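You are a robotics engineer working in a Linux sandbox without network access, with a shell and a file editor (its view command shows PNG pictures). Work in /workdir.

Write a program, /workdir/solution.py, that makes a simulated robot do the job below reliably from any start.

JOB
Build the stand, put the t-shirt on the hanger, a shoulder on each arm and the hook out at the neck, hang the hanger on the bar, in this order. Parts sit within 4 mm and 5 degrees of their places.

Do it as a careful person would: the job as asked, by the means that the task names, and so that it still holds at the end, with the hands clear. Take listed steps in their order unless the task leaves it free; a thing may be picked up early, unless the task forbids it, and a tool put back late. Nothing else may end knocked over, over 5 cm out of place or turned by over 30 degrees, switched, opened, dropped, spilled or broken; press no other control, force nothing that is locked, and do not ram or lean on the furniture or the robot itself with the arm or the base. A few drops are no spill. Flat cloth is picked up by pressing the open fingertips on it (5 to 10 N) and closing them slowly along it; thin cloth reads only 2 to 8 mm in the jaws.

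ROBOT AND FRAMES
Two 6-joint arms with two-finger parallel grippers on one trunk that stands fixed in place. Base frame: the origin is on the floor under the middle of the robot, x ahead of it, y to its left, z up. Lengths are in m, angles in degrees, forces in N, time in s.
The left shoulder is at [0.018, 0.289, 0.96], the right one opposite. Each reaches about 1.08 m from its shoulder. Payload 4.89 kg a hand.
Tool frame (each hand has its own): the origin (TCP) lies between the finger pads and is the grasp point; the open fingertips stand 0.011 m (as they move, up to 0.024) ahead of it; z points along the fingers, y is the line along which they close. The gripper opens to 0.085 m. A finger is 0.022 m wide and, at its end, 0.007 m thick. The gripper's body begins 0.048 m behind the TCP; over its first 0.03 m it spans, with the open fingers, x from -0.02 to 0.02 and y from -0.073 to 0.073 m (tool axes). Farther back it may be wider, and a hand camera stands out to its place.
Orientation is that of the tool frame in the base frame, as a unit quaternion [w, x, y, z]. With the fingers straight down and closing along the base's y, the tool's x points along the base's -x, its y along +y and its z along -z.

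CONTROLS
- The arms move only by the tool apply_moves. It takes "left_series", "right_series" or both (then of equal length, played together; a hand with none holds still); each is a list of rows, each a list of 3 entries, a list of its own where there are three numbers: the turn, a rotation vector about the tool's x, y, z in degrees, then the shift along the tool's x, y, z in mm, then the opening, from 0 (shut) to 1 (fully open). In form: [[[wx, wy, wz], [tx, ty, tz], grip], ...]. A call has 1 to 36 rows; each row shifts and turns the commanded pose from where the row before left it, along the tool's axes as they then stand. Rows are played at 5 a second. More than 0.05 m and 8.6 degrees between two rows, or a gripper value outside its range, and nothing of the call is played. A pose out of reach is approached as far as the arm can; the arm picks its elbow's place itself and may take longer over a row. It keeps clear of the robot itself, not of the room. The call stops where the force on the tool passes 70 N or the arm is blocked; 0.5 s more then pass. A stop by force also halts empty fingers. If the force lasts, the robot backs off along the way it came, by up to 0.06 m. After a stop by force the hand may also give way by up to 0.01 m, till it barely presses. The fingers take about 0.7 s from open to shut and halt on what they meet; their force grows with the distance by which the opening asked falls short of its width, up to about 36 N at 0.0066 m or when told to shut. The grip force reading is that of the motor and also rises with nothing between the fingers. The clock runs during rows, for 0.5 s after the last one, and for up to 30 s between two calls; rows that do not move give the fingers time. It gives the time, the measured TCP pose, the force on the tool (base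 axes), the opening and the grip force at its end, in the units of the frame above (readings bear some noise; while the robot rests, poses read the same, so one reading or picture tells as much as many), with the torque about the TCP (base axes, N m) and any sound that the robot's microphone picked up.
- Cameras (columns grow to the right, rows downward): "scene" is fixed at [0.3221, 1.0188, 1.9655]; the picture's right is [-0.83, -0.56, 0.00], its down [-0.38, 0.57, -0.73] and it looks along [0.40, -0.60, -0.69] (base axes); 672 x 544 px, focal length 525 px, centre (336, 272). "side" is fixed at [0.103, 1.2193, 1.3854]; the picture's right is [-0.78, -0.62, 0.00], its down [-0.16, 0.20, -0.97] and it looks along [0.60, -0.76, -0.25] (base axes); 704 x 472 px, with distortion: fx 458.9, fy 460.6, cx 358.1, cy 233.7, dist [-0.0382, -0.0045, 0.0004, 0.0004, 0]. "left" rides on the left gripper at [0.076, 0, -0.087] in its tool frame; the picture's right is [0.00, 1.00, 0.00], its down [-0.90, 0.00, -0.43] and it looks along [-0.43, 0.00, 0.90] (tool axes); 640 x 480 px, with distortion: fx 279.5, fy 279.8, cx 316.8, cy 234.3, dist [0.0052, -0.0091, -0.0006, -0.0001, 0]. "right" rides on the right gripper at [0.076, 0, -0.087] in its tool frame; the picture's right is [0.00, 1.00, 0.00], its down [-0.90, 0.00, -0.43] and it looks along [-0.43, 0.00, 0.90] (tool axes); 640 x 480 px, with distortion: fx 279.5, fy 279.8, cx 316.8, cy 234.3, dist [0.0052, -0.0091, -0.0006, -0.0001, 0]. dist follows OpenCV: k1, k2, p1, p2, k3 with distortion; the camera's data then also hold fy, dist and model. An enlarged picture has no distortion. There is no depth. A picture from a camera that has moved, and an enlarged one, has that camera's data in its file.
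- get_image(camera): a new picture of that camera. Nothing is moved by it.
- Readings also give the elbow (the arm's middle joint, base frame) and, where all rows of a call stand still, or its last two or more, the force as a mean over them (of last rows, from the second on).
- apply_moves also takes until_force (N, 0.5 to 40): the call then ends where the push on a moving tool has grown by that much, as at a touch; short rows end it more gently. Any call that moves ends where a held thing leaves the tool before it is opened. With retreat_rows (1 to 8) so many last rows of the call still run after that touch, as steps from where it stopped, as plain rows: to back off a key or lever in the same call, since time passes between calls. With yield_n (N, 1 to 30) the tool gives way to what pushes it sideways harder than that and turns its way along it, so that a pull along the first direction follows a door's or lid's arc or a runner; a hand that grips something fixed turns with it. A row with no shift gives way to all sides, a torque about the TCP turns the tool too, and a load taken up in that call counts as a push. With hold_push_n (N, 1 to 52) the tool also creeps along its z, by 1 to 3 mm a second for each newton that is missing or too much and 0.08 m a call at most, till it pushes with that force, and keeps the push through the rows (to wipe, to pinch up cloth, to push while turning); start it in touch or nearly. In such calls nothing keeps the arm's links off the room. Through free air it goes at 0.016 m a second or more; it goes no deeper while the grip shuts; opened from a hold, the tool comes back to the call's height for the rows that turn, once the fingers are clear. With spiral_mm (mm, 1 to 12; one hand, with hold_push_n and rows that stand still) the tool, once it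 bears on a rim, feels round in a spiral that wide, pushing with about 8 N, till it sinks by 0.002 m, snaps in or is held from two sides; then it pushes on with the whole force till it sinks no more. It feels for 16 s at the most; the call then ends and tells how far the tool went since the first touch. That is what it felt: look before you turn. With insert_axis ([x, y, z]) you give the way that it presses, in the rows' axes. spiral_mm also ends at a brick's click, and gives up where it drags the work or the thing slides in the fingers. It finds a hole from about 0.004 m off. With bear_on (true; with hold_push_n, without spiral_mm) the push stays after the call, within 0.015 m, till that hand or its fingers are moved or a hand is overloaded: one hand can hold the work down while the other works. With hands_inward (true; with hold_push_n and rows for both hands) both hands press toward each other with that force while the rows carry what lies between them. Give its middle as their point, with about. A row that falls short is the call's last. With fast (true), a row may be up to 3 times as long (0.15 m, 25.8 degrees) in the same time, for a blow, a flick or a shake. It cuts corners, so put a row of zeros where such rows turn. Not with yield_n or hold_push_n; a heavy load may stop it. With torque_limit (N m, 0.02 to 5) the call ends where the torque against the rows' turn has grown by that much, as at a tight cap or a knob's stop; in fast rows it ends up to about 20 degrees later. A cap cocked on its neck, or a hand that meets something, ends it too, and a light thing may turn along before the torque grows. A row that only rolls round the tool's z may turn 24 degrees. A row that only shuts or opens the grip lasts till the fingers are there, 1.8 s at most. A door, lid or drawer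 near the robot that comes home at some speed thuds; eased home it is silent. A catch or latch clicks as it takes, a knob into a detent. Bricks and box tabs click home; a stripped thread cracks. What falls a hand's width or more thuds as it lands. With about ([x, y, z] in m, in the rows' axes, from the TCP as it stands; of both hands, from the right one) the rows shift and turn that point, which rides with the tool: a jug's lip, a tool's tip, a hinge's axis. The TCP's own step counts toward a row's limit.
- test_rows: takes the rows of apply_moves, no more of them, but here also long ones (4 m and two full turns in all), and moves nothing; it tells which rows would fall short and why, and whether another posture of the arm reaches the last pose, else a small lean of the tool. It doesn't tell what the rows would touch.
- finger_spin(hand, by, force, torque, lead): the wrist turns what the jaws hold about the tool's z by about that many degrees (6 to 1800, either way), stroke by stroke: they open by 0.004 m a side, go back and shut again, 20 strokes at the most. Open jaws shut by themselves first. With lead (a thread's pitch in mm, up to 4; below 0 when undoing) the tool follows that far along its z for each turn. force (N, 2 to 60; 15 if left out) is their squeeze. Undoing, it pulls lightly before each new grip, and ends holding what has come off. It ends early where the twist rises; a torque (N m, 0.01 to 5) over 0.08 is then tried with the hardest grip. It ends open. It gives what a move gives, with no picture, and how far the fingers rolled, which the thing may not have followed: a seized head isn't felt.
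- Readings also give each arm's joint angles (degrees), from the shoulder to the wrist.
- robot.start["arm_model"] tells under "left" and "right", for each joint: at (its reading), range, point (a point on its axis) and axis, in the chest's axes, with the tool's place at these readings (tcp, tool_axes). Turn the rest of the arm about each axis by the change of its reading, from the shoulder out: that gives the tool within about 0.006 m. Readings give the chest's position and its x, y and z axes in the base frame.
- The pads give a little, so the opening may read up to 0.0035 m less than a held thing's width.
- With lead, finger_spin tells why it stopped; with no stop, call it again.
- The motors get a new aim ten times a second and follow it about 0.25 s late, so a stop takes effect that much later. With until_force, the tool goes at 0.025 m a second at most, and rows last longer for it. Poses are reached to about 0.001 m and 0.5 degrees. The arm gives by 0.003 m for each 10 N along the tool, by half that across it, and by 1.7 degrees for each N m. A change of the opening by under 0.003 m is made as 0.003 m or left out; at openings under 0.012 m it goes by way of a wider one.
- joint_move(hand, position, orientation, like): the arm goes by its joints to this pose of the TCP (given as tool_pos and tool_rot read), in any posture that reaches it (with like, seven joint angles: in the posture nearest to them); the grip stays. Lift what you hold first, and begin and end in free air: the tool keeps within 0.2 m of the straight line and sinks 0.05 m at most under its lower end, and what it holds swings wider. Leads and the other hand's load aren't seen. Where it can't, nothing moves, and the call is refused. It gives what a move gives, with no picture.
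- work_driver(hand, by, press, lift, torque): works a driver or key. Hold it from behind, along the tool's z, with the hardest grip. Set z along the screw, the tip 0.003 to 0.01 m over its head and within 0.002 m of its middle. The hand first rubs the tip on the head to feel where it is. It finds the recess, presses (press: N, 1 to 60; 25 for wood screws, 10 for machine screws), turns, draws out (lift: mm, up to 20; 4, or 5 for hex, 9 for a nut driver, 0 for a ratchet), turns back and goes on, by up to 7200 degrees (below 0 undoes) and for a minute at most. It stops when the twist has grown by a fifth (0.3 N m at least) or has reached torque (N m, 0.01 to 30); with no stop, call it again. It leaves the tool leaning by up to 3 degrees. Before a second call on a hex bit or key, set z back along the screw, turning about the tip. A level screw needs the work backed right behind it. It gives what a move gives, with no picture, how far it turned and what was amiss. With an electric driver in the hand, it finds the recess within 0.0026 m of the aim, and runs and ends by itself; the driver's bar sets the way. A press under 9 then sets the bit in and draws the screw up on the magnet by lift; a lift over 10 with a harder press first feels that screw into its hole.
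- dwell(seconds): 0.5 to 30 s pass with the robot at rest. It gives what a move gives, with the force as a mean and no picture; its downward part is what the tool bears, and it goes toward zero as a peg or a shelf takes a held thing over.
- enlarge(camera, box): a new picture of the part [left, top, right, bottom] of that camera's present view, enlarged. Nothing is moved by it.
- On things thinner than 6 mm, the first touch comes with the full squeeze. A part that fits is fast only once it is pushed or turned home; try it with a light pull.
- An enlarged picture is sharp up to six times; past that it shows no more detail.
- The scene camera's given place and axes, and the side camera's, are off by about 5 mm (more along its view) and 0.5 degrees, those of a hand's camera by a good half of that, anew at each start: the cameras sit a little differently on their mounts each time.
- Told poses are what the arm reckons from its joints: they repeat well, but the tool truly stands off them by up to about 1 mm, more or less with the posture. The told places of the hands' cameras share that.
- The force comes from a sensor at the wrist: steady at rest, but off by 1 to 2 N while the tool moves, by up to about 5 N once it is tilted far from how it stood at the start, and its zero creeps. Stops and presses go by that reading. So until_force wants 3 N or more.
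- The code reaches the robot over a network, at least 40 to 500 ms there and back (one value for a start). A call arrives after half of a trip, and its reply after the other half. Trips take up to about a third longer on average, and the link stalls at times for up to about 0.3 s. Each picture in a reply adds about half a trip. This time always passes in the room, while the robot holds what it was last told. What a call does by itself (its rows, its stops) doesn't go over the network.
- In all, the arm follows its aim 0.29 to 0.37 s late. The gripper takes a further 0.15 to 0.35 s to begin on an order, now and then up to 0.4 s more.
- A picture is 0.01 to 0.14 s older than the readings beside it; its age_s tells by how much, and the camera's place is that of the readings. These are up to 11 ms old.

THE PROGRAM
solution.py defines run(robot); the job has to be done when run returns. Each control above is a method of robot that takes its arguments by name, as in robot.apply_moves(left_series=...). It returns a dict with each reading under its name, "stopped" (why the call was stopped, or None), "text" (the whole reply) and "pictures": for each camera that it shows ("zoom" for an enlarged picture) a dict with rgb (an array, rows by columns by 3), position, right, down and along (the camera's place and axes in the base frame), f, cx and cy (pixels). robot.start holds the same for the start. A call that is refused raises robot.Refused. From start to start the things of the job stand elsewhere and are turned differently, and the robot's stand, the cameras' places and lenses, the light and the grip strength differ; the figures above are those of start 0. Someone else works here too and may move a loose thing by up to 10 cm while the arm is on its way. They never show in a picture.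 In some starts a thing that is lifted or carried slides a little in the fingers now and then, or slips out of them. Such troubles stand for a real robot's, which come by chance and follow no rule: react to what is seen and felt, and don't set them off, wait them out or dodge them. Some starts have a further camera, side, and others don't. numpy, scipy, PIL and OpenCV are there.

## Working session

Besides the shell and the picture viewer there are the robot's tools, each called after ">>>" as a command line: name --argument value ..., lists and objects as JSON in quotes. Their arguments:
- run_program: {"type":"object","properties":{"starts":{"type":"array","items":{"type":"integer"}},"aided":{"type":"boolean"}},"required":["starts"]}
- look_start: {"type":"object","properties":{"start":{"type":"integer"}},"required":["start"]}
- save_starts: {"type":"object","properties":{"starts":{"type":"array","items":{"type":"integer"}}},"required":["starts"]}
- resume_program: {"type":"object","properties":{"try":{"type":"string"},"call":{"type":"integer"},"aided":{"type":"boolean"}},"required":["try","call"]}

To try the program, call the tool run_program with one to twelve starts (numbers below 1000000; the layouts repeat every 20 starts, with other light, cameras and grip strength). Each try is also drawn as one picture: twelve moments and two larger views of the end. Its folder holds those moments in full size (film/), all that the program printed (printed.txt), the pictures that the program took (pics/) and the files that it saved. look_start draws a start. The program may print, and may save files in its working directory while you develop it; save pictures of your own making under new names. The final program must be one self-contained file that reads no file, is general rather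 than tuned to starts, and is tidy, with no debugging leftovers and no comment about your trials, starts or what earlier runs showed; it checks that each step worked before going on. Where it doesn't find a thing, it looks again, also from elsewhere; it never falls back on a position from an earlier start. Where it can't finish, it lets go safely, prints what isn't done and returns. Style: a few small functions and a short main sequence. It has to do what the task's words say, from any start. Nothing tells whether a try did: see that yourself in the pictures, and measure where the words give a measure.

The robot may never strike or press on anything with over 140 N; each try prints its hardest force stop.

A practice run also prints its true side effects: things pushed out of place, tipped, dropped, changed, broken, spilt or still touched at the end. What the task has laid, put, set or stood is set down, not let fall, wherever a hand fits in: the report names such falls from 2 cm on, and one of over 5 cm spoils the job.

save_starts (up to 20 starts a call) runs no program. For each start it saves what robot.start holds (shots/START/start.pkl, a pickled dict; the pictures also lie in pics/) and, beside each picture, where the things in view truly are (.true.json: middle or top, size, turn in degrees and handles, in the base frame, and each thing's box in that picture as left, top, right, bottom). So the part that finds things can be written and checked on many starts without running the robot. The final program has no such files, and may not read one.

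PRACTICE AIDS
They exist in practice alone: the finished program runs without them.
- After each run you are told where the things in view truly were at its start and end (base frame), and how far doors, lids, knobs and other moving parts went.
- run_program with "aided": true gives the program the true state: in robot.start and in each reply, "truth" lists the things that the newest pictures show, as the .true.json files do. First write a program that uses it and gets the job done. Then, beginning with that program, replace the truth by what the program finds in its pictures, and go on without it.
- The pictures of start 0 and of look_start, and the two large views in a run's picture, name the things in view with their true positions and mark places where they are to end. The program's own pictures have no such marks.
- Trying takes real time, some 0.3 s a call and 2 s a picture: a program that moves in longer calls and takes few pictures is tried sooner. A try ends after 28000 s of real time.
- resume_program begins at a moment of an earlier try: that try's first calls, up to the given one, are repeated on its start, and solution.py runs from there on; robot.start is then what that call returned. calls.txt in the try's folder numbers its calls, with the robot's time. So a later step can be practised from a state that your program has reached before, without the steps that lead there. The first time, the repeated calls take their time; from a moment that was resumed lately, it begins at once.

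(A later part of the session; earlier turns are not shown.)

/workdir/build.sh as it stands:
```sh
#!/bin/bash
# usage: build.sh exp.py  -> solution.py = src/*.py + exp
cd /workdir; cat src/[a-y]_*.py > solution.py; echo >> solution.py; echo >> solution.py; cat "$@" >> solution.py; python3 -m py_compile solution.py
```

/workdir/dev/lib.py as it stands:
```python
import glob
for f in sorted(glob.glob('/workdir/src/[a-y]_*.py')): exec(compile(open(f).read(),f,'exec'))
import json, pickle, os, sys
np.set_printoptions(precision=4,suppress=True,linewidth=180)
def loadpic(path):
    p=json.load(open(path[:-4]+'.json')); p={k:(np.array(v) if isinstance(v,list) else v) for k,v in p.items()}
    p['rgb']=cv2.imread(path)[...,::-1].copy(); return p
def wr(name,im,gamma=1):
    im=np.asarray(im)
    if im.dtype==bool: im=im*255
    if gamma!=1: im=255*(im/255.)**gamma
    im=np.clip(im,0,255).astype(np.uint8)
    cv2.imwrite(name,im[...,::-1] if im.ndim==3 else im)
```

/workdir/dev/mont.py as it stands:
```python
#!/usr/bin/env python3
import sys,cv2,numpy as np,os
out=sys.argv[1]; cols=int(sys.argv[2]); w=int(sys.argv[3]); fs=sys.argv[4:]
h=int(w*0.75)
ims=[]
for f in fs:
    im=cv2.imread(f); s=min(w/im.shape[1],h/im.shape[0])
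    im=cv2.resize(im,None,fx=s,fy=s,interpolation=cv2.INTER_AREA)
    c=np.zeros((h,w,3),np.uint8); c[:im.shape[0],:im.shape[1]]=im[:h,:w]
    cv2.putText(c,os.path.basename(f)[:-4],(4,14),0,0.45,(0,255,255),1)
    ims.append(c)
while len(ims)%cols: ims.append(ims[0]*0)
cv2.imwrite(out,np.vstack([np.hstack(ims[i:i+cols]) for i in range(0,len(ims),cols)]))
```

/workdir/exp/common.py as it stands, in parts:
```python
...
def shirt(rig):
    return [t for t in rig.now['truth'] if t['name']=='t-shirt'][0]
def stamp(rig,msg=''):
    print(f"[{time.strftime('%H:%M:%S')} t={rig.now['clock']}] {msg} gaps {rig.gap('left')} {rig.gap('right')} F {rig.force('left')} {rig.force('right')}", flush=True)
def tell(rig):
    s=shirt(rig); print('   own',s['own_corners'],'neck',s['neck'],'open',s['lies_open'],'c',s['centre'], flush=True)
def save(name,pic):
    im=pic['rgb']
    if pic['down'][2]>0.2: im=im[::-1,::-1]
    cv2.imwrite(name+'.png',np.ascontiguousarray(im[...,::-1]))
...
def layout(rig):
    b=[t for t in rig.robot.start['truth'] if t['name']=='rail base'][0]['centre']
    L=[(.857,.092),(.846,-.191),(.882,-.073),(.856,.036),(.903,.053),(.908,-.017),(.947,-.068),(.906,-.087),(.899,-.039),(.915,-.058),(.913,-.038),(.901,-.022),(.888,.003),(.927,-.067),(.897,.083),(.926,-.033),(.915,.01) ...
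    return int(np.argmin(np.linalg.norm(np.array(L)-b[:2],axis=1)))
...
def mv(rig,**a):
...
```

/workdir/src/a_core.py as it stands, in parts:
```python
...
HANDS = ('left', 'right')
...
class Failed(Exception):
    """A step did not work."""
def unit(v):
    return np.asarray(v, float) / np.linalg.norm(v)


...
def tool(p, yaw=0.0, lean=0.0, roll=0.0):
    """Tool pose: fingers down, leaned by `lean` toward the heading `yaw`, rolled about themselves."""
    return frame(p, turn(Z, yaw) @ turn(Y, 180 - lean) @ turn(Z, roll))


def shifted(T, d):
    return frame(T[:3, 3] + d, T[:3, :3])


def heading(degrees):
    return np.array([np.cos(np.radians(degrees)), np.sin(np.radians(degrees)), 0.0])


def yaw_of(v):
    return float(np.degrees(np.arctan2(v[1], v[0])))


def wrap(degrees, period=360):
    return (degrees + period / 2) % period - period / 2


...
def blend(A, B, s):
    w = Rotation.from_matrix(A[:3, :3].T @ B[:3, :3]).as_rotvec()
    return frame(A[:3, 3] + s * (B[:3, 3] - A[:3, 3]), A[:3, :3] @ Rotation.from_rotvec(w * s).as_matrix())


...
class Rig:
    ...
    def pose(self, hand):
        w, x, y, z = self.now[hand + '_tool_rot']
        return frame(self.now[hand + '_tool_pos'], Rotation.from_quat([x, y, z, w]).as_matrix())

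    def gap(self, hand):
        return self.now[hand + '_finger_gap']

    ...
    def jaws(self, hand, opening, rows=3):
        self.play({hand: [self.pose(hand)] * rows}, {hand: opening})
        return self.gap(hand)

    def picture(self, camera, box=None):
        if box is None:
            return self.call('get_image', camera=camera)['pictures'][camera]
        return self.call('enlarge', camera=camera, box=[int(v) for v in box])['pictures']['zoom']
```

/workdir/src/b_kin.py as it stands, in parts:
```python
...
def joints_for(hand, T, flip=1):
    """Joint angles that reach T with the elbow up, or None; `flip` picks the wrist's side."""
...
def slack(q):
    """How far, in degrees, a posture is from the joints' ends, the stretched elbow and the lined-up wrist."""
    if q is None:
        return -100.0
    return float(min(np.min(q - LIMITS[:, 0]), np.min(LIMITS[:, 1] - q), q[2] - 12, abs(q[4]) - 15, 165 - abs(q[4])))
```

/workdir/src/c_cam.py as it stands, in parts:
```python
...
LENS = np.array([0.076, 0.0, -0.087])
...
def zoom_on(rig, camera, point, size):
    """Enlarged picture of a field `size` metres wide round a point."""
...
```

>>> run_program --starts '[0,14]' --aided true

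```text
start 0: the program ran to its end; ended at 27 s after 15 calls; force stops 0; side effects: cr top is still touched; picture: runs/007_start0/film.png
truly, at the start (base frame, m): rail base middle [0.857, 0.092, 0.751], turned -95.0 degrees; steel tube middle [0.738, -0.258, 0.746], turned -75.0 degrees; steel tube middle [0.761, -0.339, 0.746], turned -75.0 degrees; tube joiner middle [0.641, -0.144, 0.758], turned 121.0 degrees; side hook middle [0.751, 0.409, 0.731], turned 107.0 degrees; post head middle [0.58, 0.334, 0.756], turned -23.0 degrees; steel tube middle [0.75, -0.299, 0.746], turned -75.0 degrees; steel tube middle [0.772, -0.38, 0.746], turned -75.0 degrees; tube joiner middle [0.595, -0.09, 0.758], turned 6.0 degrees; side hook middle [0.598, 0.137, 0.731], turned -121.0 degrees; post head middle [0.575, 0.261, 0.756], turned 61.0 degrees; top bar middle [0.783, -0.42, 0.746], turned 15.0 degrees; end knob middle [0.626, 0.056, 0.732], turned 62.0 degrees; end knob middle [0.639, 0.269, 0.732], turned 76.0 degrees; t-shirt middle [0.629, 0.54, 0.755], its own corners (two of the hem, then the upper outer ends) [[0.596, 0.523, 0.734], [0.562, 0.552, 0.721], [0.607, 0.495, 0.721], [0.542, 0.607, 0.721]], the middle of its top edge [0.671, 0.555, 0.722], 15% lying open; hanger middle [0.955, 0.56, 0.742], turned -83.0 degrees
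truly, at the end (base frame, m): rail base middle [0.857, 0.092, 0.751], turned -95.0 degrees; steel tube middle [0.738, -0.258, 0.746], turned -75.0 degrees; steel tube middle [0.761, -0.339, 0.746], turned -75.0 degrees; tube joiner middle [0.641, -0.144, 0.758], turned 121.0 degrees; side hook middle [0.751, 0.409, 0.731], turned 107.0 degrees; post head middle [0.58, 0.334, 0.756], turned -23.0 degrees; steel tube middle [0.75, -0.299, 0.746], turned -75.0 degrees; steel tube middle [0.772, -0.38, 0.746], turned -75.0 degrees; tube joiner middle [0.595, -0.09, 0.758], turned 6.0 degrees; side hook middle [0.598, 0.137, 0.731], turned -121.0 degrees; post head middle [0.575, 0.261, 0.756], turned 61.0 degrees; top bar middle [0.783, -0.42, 0.746], turned 15.0 degrees; end knob middle [0.626, 0.056, 0.732], turned 62.0 degrees; end knob middle [0.639, 0.269, 0.732], turned 76.0 degrees; t-shirt middle [0.687, -0.032, 1.215], its own corners (two of the hem, then the upper outer ends) [[0.656, -0.012, 1.031], [0.522, -0.165, 1.216], [0.555, -0.174, 1.222], [0.892, 0.156, 1.265]], the middle of its top edge [0.705, -0.003, 1.115], 19% lying open; hanger middle [0.955, 0.56, 0.742], turned -83.0 degrees
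[09:07:43 t=0.0] layout 0 gaps 0.0851 0.0851 F [0. 0. 0.] [0. 0. 0.]
[09:08:11 t=6.3] closed gaps 0.0021 0.0851 F [-0.7  0.   2. ] [-0.5 -0.6  0.3]
[09:09:25 t=12.2] lifted gaps 0.0021 0.0851 F [-1.7  2.6  1.8] [ 0.1 -1.1  1.5]
   own [[0.646, 0.131, 1.241], [0.619, 0.114, 1.056], [0.703, 0.191, 1.09], [0.638, 0.122, 1.608]] neck [0.61, 0.173, 1.324] open 0.11 c [0.648, 0.139, 1.321]
[09:11:14 t=20.6] airgrab gaps 0.0021 0.0066 F [-1.2  2.8  2.2] [ 0.2 -1.3  1.5]
   own [[0.673, 0.156, 1.244], [0.705, 0.213, 1.079], [0.732, 0.229, 1.098], [0.638, 0.122, 1.608]] neck [0.616, 0.179, 1.323] open 0.1 c [0.67, 0.164, 1.323]
[09:12:30 t=24.3] spread gaps 0.0021 0.0066 F [-1.5  1.9  2.6] [ 0.4 -0.7  1.1]
   own [[0.632, -0.063, 1.175], [0.66, -0.238, 1.364], [0.696, -0.232, 1.376], [0.674, 0.221, 1.415]] neck [0.663, -0.022, 1.261] open 0.2 c [0.669, -0.053, 1.363]
[09:13:26 t=27.2] turned gaps 0.0021 0.0066 F [-1.4  1.5  2.7] [ 1.3 -1.1  1.5]
   own [[0.656, -0.013, 1.031], [0.522, -0.165, 1.216], [0.555, -0.174, 1.222], [0.892, 0.156, 1.265]] neck [0.706, -0.004, 1.115] open 0.19 c [0.687, -0.032, 1.214]

start 14: the program ran to its end; ended at 33 s after 20 calls; force stops 0; side effects: cr top is still touched; picture: runs/007_start14/film.png
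truly, at the start (base frame, m): rail base middle [0.897, 0.083, 0.751], turned -93.0 degrees; steel tube middle [0.862, -0.228, 0.746], turned -97.0 degrees; steel tube middle [0.852, -0.311, 0.746], turned -97.0 degrees; tube joiner middle [0.713, -0.129, 0.758], turned -115.0 degrees; side hook middle [0.645, 0.336, 0.731], turned 156.0 degrees; post head middle [0.65, -0.045, 0.756], turned 82.0 degrees; steel tube middle [0.857, -0.27, 0.746], turned -97.0 degrees; steel tube middle [0.847, -0.353, 0.746], turned -97.0 degrees; tube joiner middle [0.672, 0.272, 0.758], turned 73.0 degrees; side hook middle [0.648, 0.171, 0.731], turned -119.0 degrees; post head middle [0.631, 0.1, 0.756], turned -7.0 degrees; top bar middle [0.842, -0.395, 0.746], turned -7.0 degrees; end knob middle [0.673, 0.008, 0.732], turned 117.0 degrees; end knob middle [0.57, 0.166, 0.732], turned -84.0 degrees; t-shirt middle [0.679, 0.54, 0.755], its own corners (two of the hem, then the upper outer ends) [[0.646, 0.523, 0.734], [0.612, 0.552, 0.721], [0.657, 0.495, 0.721], [0.592, 0.607, 0.721]], the middle of its top edge [0.721, 0.555, 0.722], 15% lying open; hanger middle [0.969, 0.581, 0.742], turned -83.0 degrees
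truly, at the end (base frame, m): rail base middle [0.897, 0.083, 0.751], turned -93.0 degrees; steel tube middle [0.862, -0.228, 0.746], turned -97.0 degrees; steel tube middle [0.852, -0.311, 0.746], turned -97.0 degrees; tube joiner middle [0.713, -0.129, 0.758], turned -115.0 degrees; side hook middle [0.645, 0.336, 0.731], turned 156.0 degrees; post head middle [0.65, -0.045, 0.756], turned 82.0 degrees; steel tube middle [0.857, -0.27, 0.746], turned -97.0 degrees; steel tube middle [0.847, -0.353, 0.746], turned -97.0 degrees; tube joiner middle [0.672, 0.272, 0.758], turned 73.0 degrees; side hook middle [0.638, 0.137, 0.731], turned 105.0 degrees; post head middle [0.622, 0.097, 0.756], turned -2.0 degrees; top bar middle [0.842, -0.395, 0.746], turned -7.0 degrees; end knob middle [0.632, -0.002, 0.732], turned -8.0 degrees; end knob middle [0.575, 0.165, 0.732], turned -11.0 degrees; t-shirt middle [0.723, -0.027, 0.98], its own corners (two of the hem, then the upper outer ends) [[0.792, 0.101, 1.214], [0.619, -0.089, 1.241], [0.68, -0.092, 0.831], [0.808, 0.116, 0.815]], the middle of its top edge [0.672, -0.048, 0.736], 14% lying open; hanger middle [0.969, 0.581, 0.742], turned -83.0 degrees
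[09:07:43 t=0.0] layout 14 gaps 0.0851 0.0851 F [0. 0. 0.] [0. 0. 0.]
[09:08:07 t=6.5] closed gaps 0.002 0.0851 F [0.7 0.2 1.1] [ 0.  -0.3  0. ]
[09:09:14 t=12.5] lifted gaps 0.002 0.0851 F [-1.1  8.9  3.3] [-1.3  2.  -4. ]
   own [[0.639, 0.14, 1.24], [0.615, 0.118, 1.057], [0.706, 0.177, 1.088], [0.624, 0.119, 1.609]] neck [0.625, 0.19, 1.327] open 0.1 c [0.644, 0.138, 1.321]
[09:10:11 t=17.7] airgrab gaps 0.002 0.002 F [-0.7  8.8  4.2] [-1.   1.9 -4.6]
   own [[0.645, 0.144, 1.239], [0.638, 0.151, 1.059], [0.707, 0.16, 1.087], [0.624, 0.119, 1.609]] neck [0.62, 0.186, 1.326] open 0.1 c [0.647, 0.134, 1.32]
[09:11:17 t=22.3] swapped gaps 0.0851 0.002 F [-0.5  9.5  5.2] [-0.7  2.5 -5.6]
   own [[0.552, -0.059, 1.275], [0.632, -0.074, 1.535], [0.643, -0.031, 1.128], [0.751, -0.109, 0.994]] neck [0.566, -0.037, 1.034] open 0.11 c [0.65, -0.082, 1.226]
[09:12:01 t=26.9] airgrab gaps 0.002 0.002 F [-1.   8.4  4.6] [-1.   2.  -5.2]
   own [[0.556, -0.079, 1.274], [0.632, -0.075, 1.536], [0.645, -0.043, 1.127], [0.745, -0.144, 0.995]] neck [0.576, -0.05, 1.031] open 0.11 c [0.651, -0.096, 1.226]
[09:12:36 t=29.5] spread gaps 0.002 0.002 F [-0.8  1.2  3.2] [-0.5  7.5 -3.4]
   own [[0.656, 0.118, 1.374], [0.674, -0.129, 1.393], [0.725, -0.099, 0.974], [0.636, 0.13, 0.974]] neck [0.659, -0.066, 0.881] open 0.14 c [0.695, -0.027, 1.129]
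[09:13:20 t=32.5] turned gaps 0.002 0.002 F [-4.2  4.1  3.6] [ 2.7  3.6 -3. ]
   own [[0.792, 0.101, 1.214], [0.618, -0.089, 1.241], [0.679, -0.091, 0.831], [0.804, 0.118, 0.816]] neck [0.673, -0.048, 0.736] open 0.14 c [0.723, -0.027, 0.98]
```

```bash
cd /workdir; dev/mont.py dev/m.png 3 600 $(ls runs/007_start0/{left,right,scene,side,scene2,side2}.png  runs/007_start14/{side,scene2,side2}.png)
```

```text
(no output)
```

View /workdir/dev/m.png

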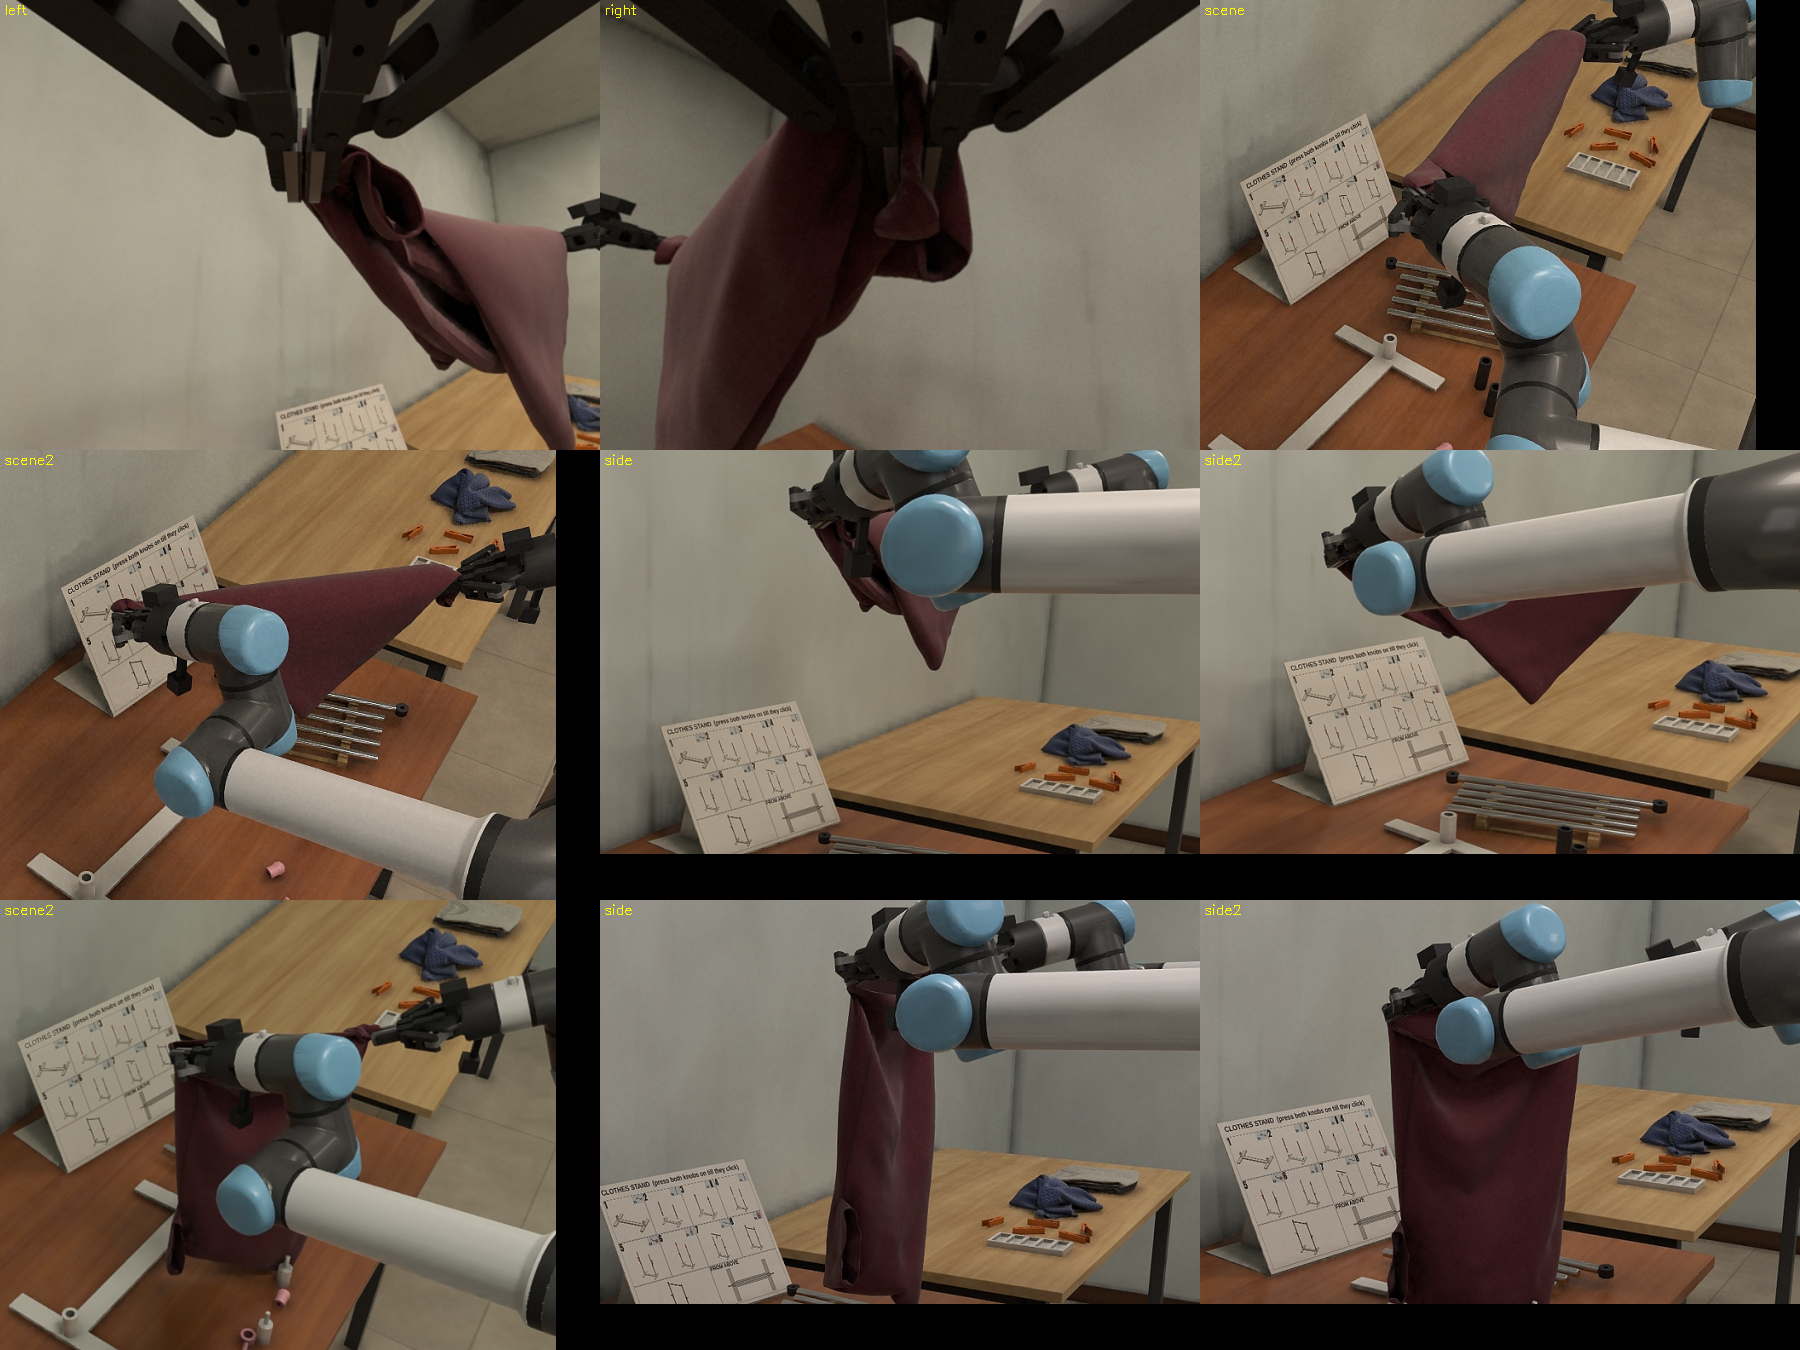

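```bash
cd /workdir; cat > exp/sh4.py <<'E'
def airgrab(rig,hand,k,yaw,up=0.02):
    p=np.array(shirt(rig)['own_corners'][k])
    T=tool(p+up*Z+0.005*heading(yaw),yaw,85)
    mv(rig,**{hand:[shifted(T,-0.08*heading(yaw)),T]},grips={hand:1})
    save(f'grab{k}',rig.picture(hand))
    rig.jaws(hand,0,1)
    stamp(rig,'airgrab'); tell(rig)
    if rig.gap(hand)<0.001: raise Failed('missed')
def run(robot):
    rig=Rig(robot)
    sh=shirt(rig); c=np.array(sh['centre'])
    n=layout(rig)
    stamp(rig,f'layout {n}')
    p=np.array(sh['corners'][0])
    T=tool([p[0],p[1],0.85],-45)
    mv(rig,left=[T,shifted(T,-0.106*Z)],grips={'left':0.6})
    rig.jaws('left',0,1)
    stamp(rig,'closed')
    mv(rig,left=[tool([p[0],p[1],1.0],-45),tool([0.62,0.15,1.6],-45,85)],right=[tool([0.4,-0.2,1.3],20,30),tool([0.52,-0.12,1.15],40,85)],rest=3)
    stamp(rig,'lifted'); rig.picture('right'); tell(rig)
    if n==18:
        # turn round the hanging shirt to see all sides
        for k,(y,l,r) in enumerate([(-45,30,0),(-45,20,60),(-45,20,120),(-45,20,-60),(-45,20,-120)]):
            mv(rig,left=tool([0.62,0.15,1.42],y,l,r),right=tool([0.45,-0.2,1.1],35,65),rest=2)
            save(f'round{k}',zoom_on(rig,'right',np.array([0.62,0.15,1.14]),0.85)); tell(rig)
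        return
    airgrab(rig,'right',1,50)
    mv(rig,left=[rig.pose('left'),tool([0.55,0.2,1.25],-40,85)],right=[rig.pose('right'),tool([0.62,-0.1,1.55],45,85)],grips={'left':1},rest=3)
    stamp(rig,'swapped'); rig.picture('left'); tell(rig)
    airgrab(rig,'left',0,-50)
    w=0.175
    y=0.38
    def both(x,z,l=60): return dict(left=tool([x,y+w,z],0,l),right=tool([x,y-w,z],45,l))
    mv(rig,left=tool([0.66,0.17,1.4],-40,75),right=tool([0.66,-0.17,1.4],40,75))
    mv(rig,**both(0.78,1.3),rest=2)
    stamp(rig,'spread'); tell(rig)
    for cam in ('scene','side'): save(cam,zoom_on(rig,cam,np.array([0.78,y,1.05]),0.9))
    mv(rig,**both(0.84,1.24))
    mv(rig,**both(0.72,1.02))
    mv(rig,**both(0.42,0.86,30))
    stamp(rig,'laid'); tell(rig)
    for cam in ('scene','side'): save(cam+'2',zoom_on(rig,cam,np.array([0.68,y,0.73]),0.7))
    for h in HANDS: save(h,rig.picture(h))
E
./build.sh exp/common.py exp/sh4.py; python3 - <<'E'
exec(open('/workdir/dev/lib.py').read())
w=0.175;y=0.38
for x,z,l in [(.78,1.3,60),(.84,1.24,60),(.72,1.02,60),(.42,.86,30)]:
  for h,T in dict(left=tool([x,y+w,z],0,l),right=tool([x,y-w,z],45,l)).items():
    q=joints_for(h,T); print(h,q,slack(q))
for y,l,r in [(-45,30,0),(-45,20,60),(-45,20,120),(-45,20,-60),(-45,20,-120)]:
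    q=joints_for('left',tool([0.62,0.15,1.42],y,l,r)); print(q,slack(q))
q=joints_for('right',tool([0.45,-0.2,1.1],35,65)); print(q,slack(q))
E
```

```text
left [-29.5173   8.8903  87.293  152.6205  64.743  -15.8061] 49.74301595415902
right [ 29.4546  43.9856  35.8126 138.8651  76.5795  -7.9184] 23.8125802036527
left [-26.5296  18.3872  84.3349 159.888   67.2433 -14.0154] 52.24326078231827
right [ 27.2942  53.4078  27.4726 139.662   74.729   -9.0694] 15.472579378326685
left [-33.2418  19.7027 120.5537 195.6388  61.6581 -18.1446] 43.446260384723985
right [ 31.9281  45.1465  76.346  180.8369  78.7043  -6.6221] 63.70433808748935
left [-58.6807  -6.6167 157.1631 167.2514  64.7137 -54.9081] 6.836915629502357
right [ 50.244   34.4649 103.3939 167.7549  92.6192   4.5446] 60.60614178275284
[  5.981    9.2491  48.501   81.9095  71.6519 -35.06  ] 36.5010460686112
[  8.6117  18.5035  30.6738  65.508   78.2931 -94.7028] 18.673809220559285
[   8.6117   18.5035   30.6738   65.508    78.2931 -154.7028] 18.673809220559285
[ 8.6117 18.5035 30.6738 65.508  78.2931 25.2972] 18.673809220559285
[ 8.6117 18.5035 30.6738 65.508  78.2931 85.2972] 18.673809220559285
[-11.4257 -27.125  151.0555 179.8522  48.9587 -23.9504] 12.9444640432107
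```

>>> run_program --starts '[13,18]' --aided true

```text
start 13: the program ran to its end; ended at 43 s after 23 calls; force stops 0; side effects: cr top is still touched; picture: runs/008_start13/film.png
truly, at the start (base frame, m): rail base middle [0.927, -0.067, 0.751], turned -91.0 degrees; steel tube middle [0.936, -0.385, 0.746], turned -106.0 degrees; steel tube middle [0.913, -0.466, 0.746], turned -106.0 degrees; tube joiner middle [0.685, -0.362, 0.758], turned -106.0 degrees; side hook middle [0.693, 0.154, 0.731], turned 17.0 degrees; post head middle [0.763, 0.026, 0.756], turned 8.0 degrees; steel tube middle [0.925, -0.425, 0.746], turned -106.0 degrees; steel tube middle [0.902, -0.506, 0.746], turned -106.0 degrees; tube joiner middle [0.672, -0.178, 0.758], turned -143.0 degrees; side hook middle [0.675, -0.056, 0.731], turned -11.0 degrees; post head middle [0.659, -0.288, 0.756], turned 102.0 degrees; top bar middle [0.89, -0.546, 0.746], turned -16.0 degrees; end knob middle [0.594, -0.068, 0.732], turned 83.0 degrees; end knob middle [0.696, -0.113, 0.732], turned 77.0 degrees; t-shirt middle [0.729, 0.39, 0.755], its own corners (two of the hem, then the upper outer ends) [[0.696, 0.373, 0.734], [0.662, 0.402, 0.721], [0.707, 0.345, 0.721], [0.642, 0.457, 0.721]], the middle of its top edge [0.771, 0.405, 0.722], 15% lying open; hanger middle [0.999, 0.378, 0.742], turned -78.0 degrees
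truly, at the end (base frame, m): rail base middle [0.927, -0.067, 0.751], turned -91.0 degrees; steel tube middle [0.936, -0.385, 0.746], turned -106.0 degrees; steel tube middle [0.913, -0.466, 0.746], turned -106.0 degrees; tube joiner middle [0.685, -0.362, 0.758], turned -106.0 degrees; side hook middle [0.693, 0.154, 0.731], turned 17.0 degrees; post head middle [0.763, 0.026, 0.756], turned 8.0 degrees; steel tube middle [0.925, -0.425, 0.746], turned -106.0 degrees; steel tube middle [0.902, -0.506, 0.746], turned -106.0 degrees; tube joiner middle [0.672, -0.178, 0.758], turned -143.0 degrees; side hook middle [0.675, -0.056, 0.731], turned -11.0 degrees; post head middle [0.659, -0.288, 0.756], turned 102.0 degrees; top bar middle [0.89, -0.546, 0.746], turned -16.0 degrees; end knob middle [0.594, -0.068, 0.732], turned 83.0 degrees; end knob middle [0.696, -0.113, 0.732], turned 77.0 degrees; t-shirt middle [0.526, 0.476, 0.773], its own corners (two of the hem, then the upper outer ends) [[0.443, 0.537, 0.813], [0.413, 0.217, 0.83], [0.773, 0.35, 0.723], [0.424, 0.555, 0.843]], the middle of its top edge [0.626, 0.556, 0.722], 46% lying open; hanger middle [0.999, 0.378, 0.742], turned -78.0 degrees
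[09:15:21 t=0.0] layout 13 gaps 0.0853 0.0853 F [0. 0. 0.] [0. 0. 0.]
[09:15:53 t=6.1] closed gaps 0.002 0.0853 F [-0.4 -0.3  1. ] [-0.1  0.   0. ]
[09:17:01 t=11.6] lifted gaps 0.002 0.0853 F [-4.5 -5.8 -0.8] [-2.   0.2 -0.3]
   own [[0.628, 0.144, 1.237], [0.605, 0.101, 1.054], [0.687, 0.166, 1.083], [0.64, 0.127, 1.595]] neck [0.619, 0.199, 1.329] open 0.11 c [0.642, 0.138, 1.318]
[09:18:02 t=17.3] airgrab gaps 0.002 0.002 F [-3.9 -5.9 -0.2] [-2.3  0.1 -0.5]
   own [[0.637, 0.137, 1.236], [0.634, 0.132, 1.051], [0.698, 0.15, 1.083], [0.64, 0.127, 1.595]] neck [0.621, 0.187, 1.326] open 0.1 c [0.648, 0.131, 1.318]
[09:18:54 t=22.1] swapped gaps 0.0853 0.002 F [-3.5 -6.  -0.1] [-1.5  0.4 -1.3]
   own [[0.634, -0.162, 1.268], [0.63, -0.078, 1.54], [0.731, -0.084, 1.144], [0.578, 0.225, 1.25]] neck [0.602, 0.028, 1.062] open 0.19 c [0.633, -0.004, 1.269]
[09:21:34 t=32.1] airgrab gaps 0.0064 0.002 F [-3.9 -5.2 -0.2] [-2.1  0.  -1.2]
   own [[0.651, -0.219, 1.291], [0.63, -0.078, 1.54], [0.668, -0.017, 1.149], [0.649, -0.178, 1.281]] neck [0.717, -0.123, 1.051] open 0.09 c [0.664, -0.121, 1.269]
[09:23:21 t=37.2] spread gaps 0.0064 0.002 F [-0.6 -7.1  0.4] [-1.6  3.   0.3]
   own [[0.82, 0.54, 1.27], [0.786, 0.226, 1.282], [0.847, 0.346, 0.908], [0.792, 0.559, 1.29]] neck [0.768, 0.558, 1.007] open 0.13 c [0.81, 0.478, 1.162]
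[09:25:08 t=42.6] laid gaps 0.0064 0.002 F [ 0.6 -5.3  0.4] [-0.4  2.5 -0.1]
   own [[0.444, 0.537, 0.813], [0.413, 0.217, 0.83], [0.773, 0.35, 0.723], [0.424, 0.555, 0.843]] neck [0.626, 0.556, 0.722] open 0.46 c [0.526, 0.476, 0.773]

start 18: the program ran to its end; ended at 31 s after 14 calls; force stops 0; side effects: cr top is still touched; picture: runs/008_start18/film.png
truly, at the start (base frame, m): rail base middle [0.916, -0.052, 0.751], turned -87.0 degrees; steel tube middle [0.789, -0.367, 0.746], turned -96.0 degrees; steel tube middle [0.78, -0.45, 0.746], turned -96.0 degrees; tube joiner middle [0.712, -0.055, 0.758], turned -129.0 degrees; side hook middle [0.759, 0.232, 0.731], turned 14.0 degrees; post head middle [0.613, 0.11, 0.756], turned -83.0 degrees; steel tube middle [0.785, -0.409, 0.746], turned -96.0 degrees; steel tube middle [0.776, -0.492, 0.746], turned -96.0 degrees; tube joiner middle [0.631, -0.099, 0.758], turned 137.0 degrees; side hook middle [0.673, 0.032, 0.731], turned 139.0 degrees; post head middle [0.584, 0.174, 0.756], turned -172.0 degrees; top bar middle [0.771, -0.534, 0.746], turned -6.0 degrees; end knob middle [0.577, 0.289, 0.732], turned -178.0 degrees; end knob middle [0.637, -0.158, 0.732], turned -29.0 degrees; t-shirt middle [0.679, 0.39, 0.755], its own corners (two of the hem, then the upper outer ends) [[0.646, 0.373, 0.734], [0.612, 0.402, 0.721], [0.657, 0.345, 0.721], [0.592, 0.457, 0.721]], the middle of its top edge [0.721, 0.405, 0.722], 15% lying open; hanger middle [0.956, 0.388, 0.742], turned -81.0 degrees
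truly, at the end (base frame, m): rail base middle [0.916, -0.052, 0.751], turned -87.0 degrees; steel tube middle [0.789, -0.367, 0.746], turned -96.0 degrees; steel tube middle [0.78, -0.45, 0.746], turned -96.0 degrees; tube joiner middle [0.712, -0.055, 0.758], turned -129.0 degrees; side hook middle [0.759, 0.232, 0.731], turned 14.0 degrees; post head middle [0.613, 0.11, 0.756], turned -83.0 degrees; steel tube middle [0.785, -0.409, 0.746], turned -96.0 degrees; steel tube middle [0.776, -0.492, 0.746], turned -96.0 degrees; tube joiner middle [0.631, -0.099, 0.758], turned 137.0 degrees; side hook middle [0.673, 0.032, 0.731], turned 139.0 degrees; post head middle [0.584, 0.174, 0.756], turned -172.0 degrees; top bar middle [0.771, -0.534, 0.746], turned -6.0 degrees; end knob middle [0.577, 0.289, 0.732], turned -178.0 degrees; end knob middle [0.637, -0.158, 0.732], turned -29.0 degrees; t-shirt middle [0.629, 0.164, 1.09], its own corners (two of the hem, then the upper outer ends) [[0.636, 0.166, 1.01], [0.673, 0.144, 0.826], [0.572, 0.204, 0.856], [0.621, 0.151, 1.38]], the middle of its top edge [0.581, 0.123, 1.098], 12% lying open; hanger middle [0.956, 0.388, 0.742], turned -81.0 degrees
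[09:15:20 t=0.0] layout 18 gaps 0.0852 0.0852 F [0. 0. 0.] [0. 0. 0.]
[09:15:48 t=6.5] closed gaps 0.0021 0.0852 F [ 0.2 -0.3  0.5] [-0.1  0.  -0.4]
[09:16:58 t=12.2] lifted gaps 0.0021 0.0852 F [ 0.2 -1.4 -3.6] [-1.6  3.2 -0.3]
   own [[0.643, 0.143, 1.25], [0.626, 0.121, 1.067], [0.685, 0.198, 1.095], [0.643, 0.13, 1.603]] neck [0.612, 0.18, 1.336] open 0.1 c [0.646, 0.138, 1.329]
   own [[0.644, 0.131, 1.037], [0.63, 0.092, 0.853], [0.695, 0.183, 0.883], [0.637, 0.133, 1.395]] neck [0.615, 0.176, 1.122] open 0.11 c [0.648, 0.13, 1.117]
   own [[0.62, 0.125, 1.019], [0.586, 0.153, 0.838], [0.665, 0.065, 0.869], [0.628, 0.131, 1.39]] neck [0.684, 0.152, 1.115] open 0.12 c [0.621, 0.123, 1.102]
   own [[0.606, 0.142, 1.011], [0.608, 0.186, 0.829], [0.586, 0.071, 0.861], [0.615, 0.135, 1.385]] neck [0.667, 0.105, 1.109] open 0.11 c [0.605, 0.139, 1.094]
   own [[0.644, 0.14, 1.018], [0.623, 0.105, 0.835], [0.687, 0.193, 0.865], [0.634, 0.158, 1.386]] neck [0.602, 0.198, 1.109] open 0.11 c [0.643, 0.145, 1.099]
   own [[0.633, 0.167, 1.01], [0.666, 0.147, 0.826], [0.571, 0.205, 0.856], [0.621, 0.151, 1.38]] neck [0.579, 0.124, 1.098] open 0.11 c [0.627, 0.165, 1.09]
```

```bash
cd /workdir; python3 - <<'E'
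exec(open('/workdir/dev/lib.py').read())
a=cv2.imread('runs/008_start13/scene2.png')
print(a.shape)
wr('dev/m.png',cv2.resize(a[...,::-1],None,fx=1.5,fy=1.5,interpolation=cv2.INTER_CUBIC),0.6)
ims=[cv2.imread(f'runs/008_start18/round{k}.png')[:,190:450,::-1] for k in range(5)]
wr('dev/m2.png',cv2.resize(np.hstack(ims),None,fx=1.4,fy=1.4,interpolation=cv2.INTER_CUBIC),0.6)
E
```

```text
(544, 672, 3)
```

View /workdir/dev/m.png

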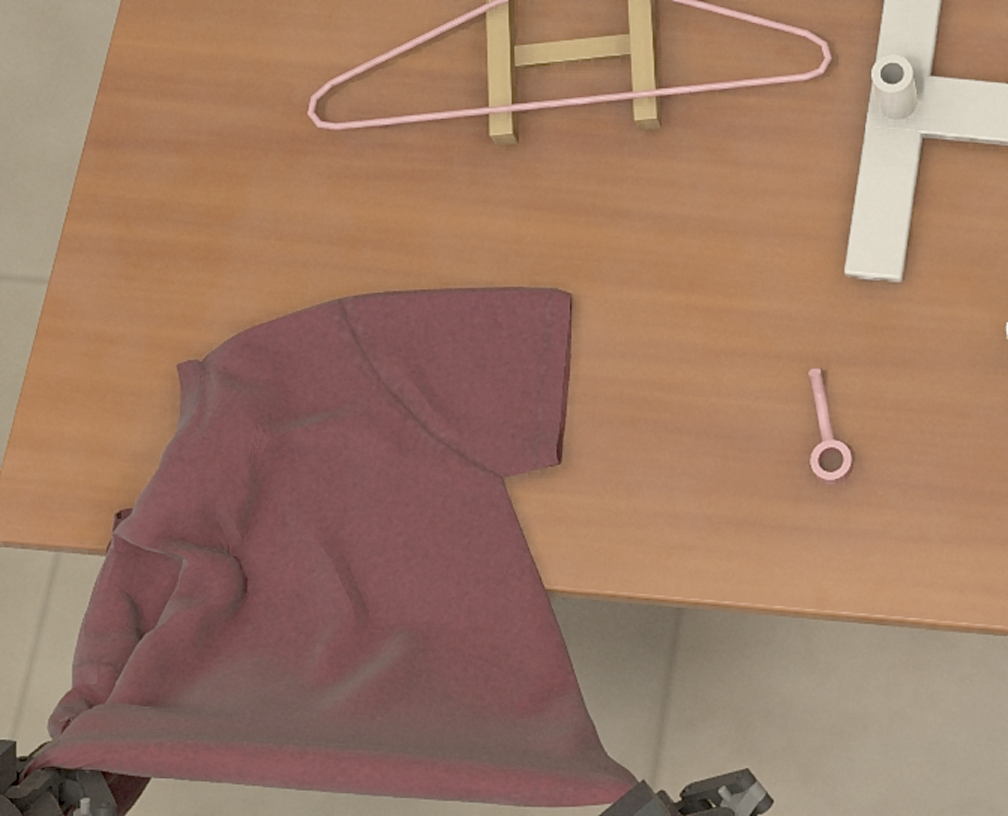

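View /workdir/dev/m2.png

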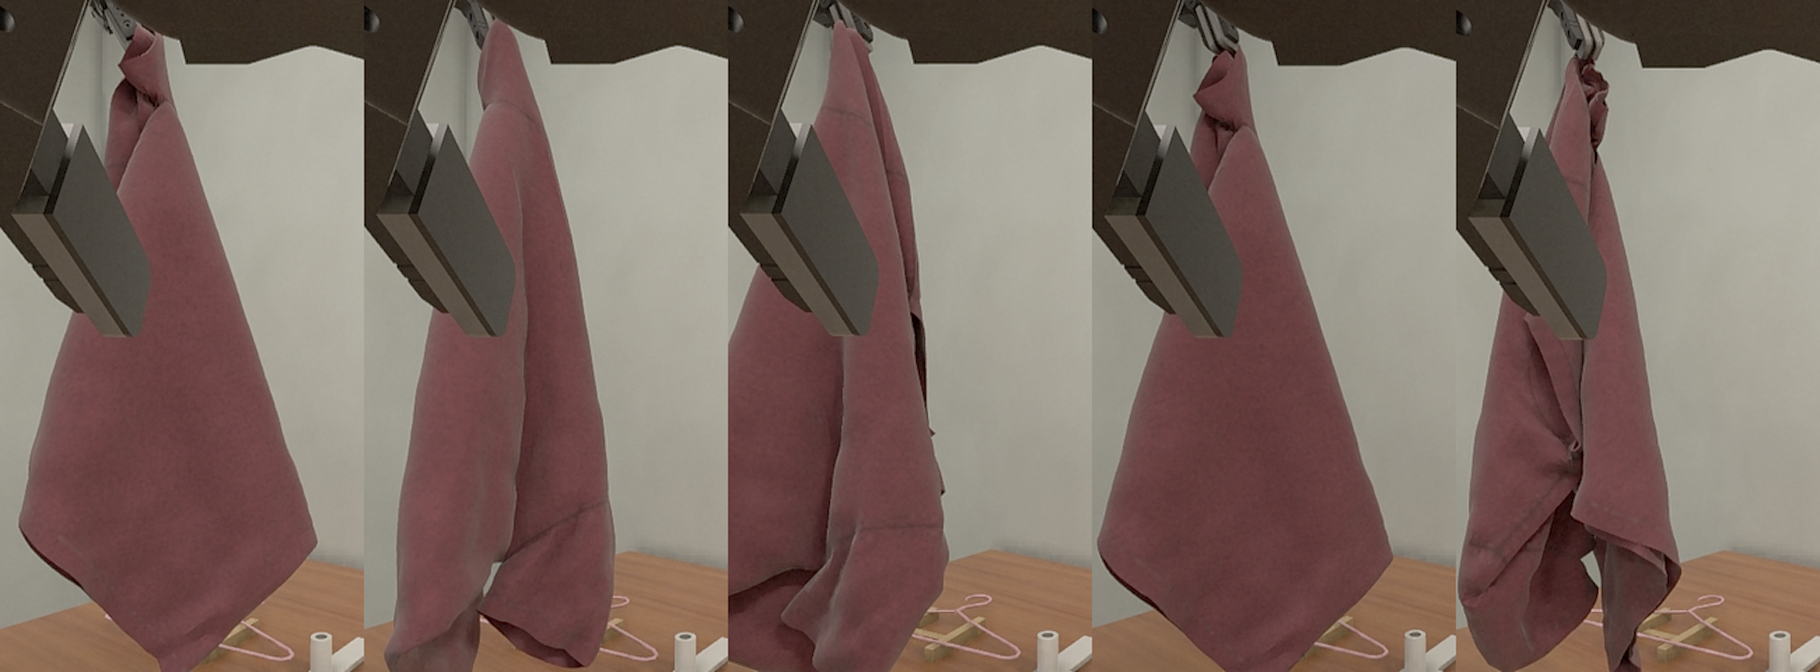

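```bash
cd /workdir
cat >> exp/common.py <<'E'
def eye(cam_at,target,roll=0,up=12):
    """tool pose whose camera sits at cam_at and has target `up` degrees off tool z toward the fingers"""
    d=unit(np.array(target)-cam_at)
    T=tool([0,0,0],yaw_of(d),90+np.degrees(np.arcsin(d[2]))-up)
    T[:3,3]=np.array(cam_at)-T[:3,:3]@LENS
    return T
def take_sleeve(rig):
    sh=[t for t in rig.robot.start['truth'] if t['name']=='t-shirt'][0]
    p=np.array(sh['corners'][0])
    T=tool([p[0],p[1],0.85],-45)
    mv(rig,left=[T,shifted(T,-0.106*Z)],grips={'left':0.6})
    rig.jaws('left',0,1)
    stamp(rig,'closed')
    return p
E
cat > exp/sh5.py <<'E'
def run(robot):
    rig=Rig(robot)
    n=layout(rig)
    stamp(rig,f'layout {n}')
    hg=[t for t in rig.now['truth'] if t['name']=='hanger'][0]
    if n==15:
        c=np.array(hg['centre'])
        mv(rig,left=eye(c+[-0.08,0,0.3],c,up=15))
        zoom_on(rig,'left',c,0.42)
        zoom_on(rig,'left',c+[0.05,0,0],0.15)
    C=np.array([0.6,0.2,1.38])
    cam=np.array([0.42,-0.2,1.12])
    mv(rig,right=eye(cam,C-[0,0,0.27]))
    p=take_sleeve(rig)
    face=yaw_of(cam-C)
    offs={15:[0,40,80],18:[0,-40,-80]}[n]
    roll=0
    mv(rig,left=[tool([p[0],p[1],1.0],-45),tool(C,-20,15,-25-100)],rest=2); roll=-125
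    for k,o in enumerate(offs):
        rig.picture('right'); s=shirt(rig); tell(rig)
        d=wrap(face+o-yaw_of(np.array(s['neck'])-s['centre']))
        print('turn',d)
        for cand in (roll-d,roll-d+360,roll-d-360):
            if slack(joints_for('left',tool(C,-20,15,cand)))>0 and abs(cand)<200: break
        mv(rig,left=[tool(C,-20,15,r) for r in np.linspace(roll,cand,4)[1:]],rest=3); roll=cand
        save(f'all{k}',zoom_on(rig,'right',C-[0,0,0.27],0.8))
        save(f'neck{k}',zoom_on(rig,'right',np.array(shirt(rig)['neck']),0.3))
        stamp(rig,f'roll {roll}'); tell(rig)
E
./build.sh exp/common.py exp/sh5.py; python3 - <<'E'
exec(open('/workdir/dev/lib.py').read()); exec(open('/workdir/exp/common.py').read())
C=np.array([0.6,0.2,1.38])
cam=np.array([0.42,-0.2,1.12])
T=eye(cam,C-[0,0,.27]); q=joints_for('right',T); print(T,q,slack(q))
for r in (-125,0,100): q=joints_for('left',tool(C,-20,15,r)); print(q,slack(q))
c=np.array([.936,.423,.742]); T=eye(c+[-0.08,0,0.3],c,up=15);q=joints_for('left',T); print(T,q,slack(q))
E
```

```text
[[-0.0944 -0.9119  0.3993  0.4619]
 [-0.2099  0.4104  0.8874 -0.1068]
 [-0.9732  0.     -0.2302  1.1739]
 [ 0.      0.      0.      1.    ]] [ -6.8292 -12.5852 137.3618 176.4352  21.7776 -36.2965] 6.777633694296448
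[  7.5088  10.2093  47.3682  72.2379  86.7909 112.9217] 35.36819960003199
[  7.5088  10.2093  47.3682  72.2379  86.7909 -12.0783] 35.36819960003207
[   7.5088   10.2093   47.3682   72.2379   86.7909 -112.0783] 35.36819960003207
[[-1.      0.     -0.0012  0.9319]
 [ 0.      1.      0.      0.423 ]
 [ 0.0012  0.     -1.      0.9549]
 [ 0.      0.      0.      1.    ]] [-9.0348 60.7902 24.8758 85.5983 90.0108 -9.0348] 12.875768533027145
```

```bash
cd /workdir; sed -i 's/cam=np.array(\[0.42,-0.2,1.12\])/cam=np.array([0.38,-0.1,1.14])/; s/C=np.array(\[0.6,0.2,1.38\])/C=np.array([0.63,0.22,1.38])/' exp/sh5.py; ./build.sh exp/common.py exp/sh5.py; python3 - <<'E'
exec(open('/workdir/dev/lib.py').read()); exec(open('/workdir/exp/common.py').read())
C=np.array([0.63,0.22,1.38])
cam=np.array([0.38,-0.1,1.14])
T=eye(cam,C-[0,0,.27]); A=tool([.35,-.17,1.42])
for s in np.linspace(0,1,6): q=joints_for('right',blend(A,T,s)); print(q,slack(q))
for r in (-125,0,100): q=joints_for('left',tool(C,-20,15,r)); print(q,slack(q))
E
```

```text
[20.2778 -2.4688 47.4257 44.9569 90.     20.2778] 35.425697351375355
[ 22.1791 -13.5501  71.4781  72.9718  87.8341  13.5275] 59.47811032339138
[ 22.7412 -21.1318  91.6976 100.2802  83.8018   6.1893] 68.8017926311978
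[ 21.9059 -24.56   109.2815 128.4515  77.2209  -1.0893] 54.71845222618265
[ 20.0439 -21.3962 123.5979 159.3219  68.114   -7.1541] 40.40208161173945
[ 18.0197  -8.2459 132.154  194.5703  57.5431 -10.6659] 31.84595693275665
[  4.9289  13.6791  42.9258  71.1111  86.1412 110.4202] 30.925807890636456
[  4.9289  13.6791  42.9258  71.1111  86.1412 -14.5798] 30.92580789063654
[   4.9289   13.6791   42.9258   71.1111   86.1412 -114.5798] 30.92580789063654
```

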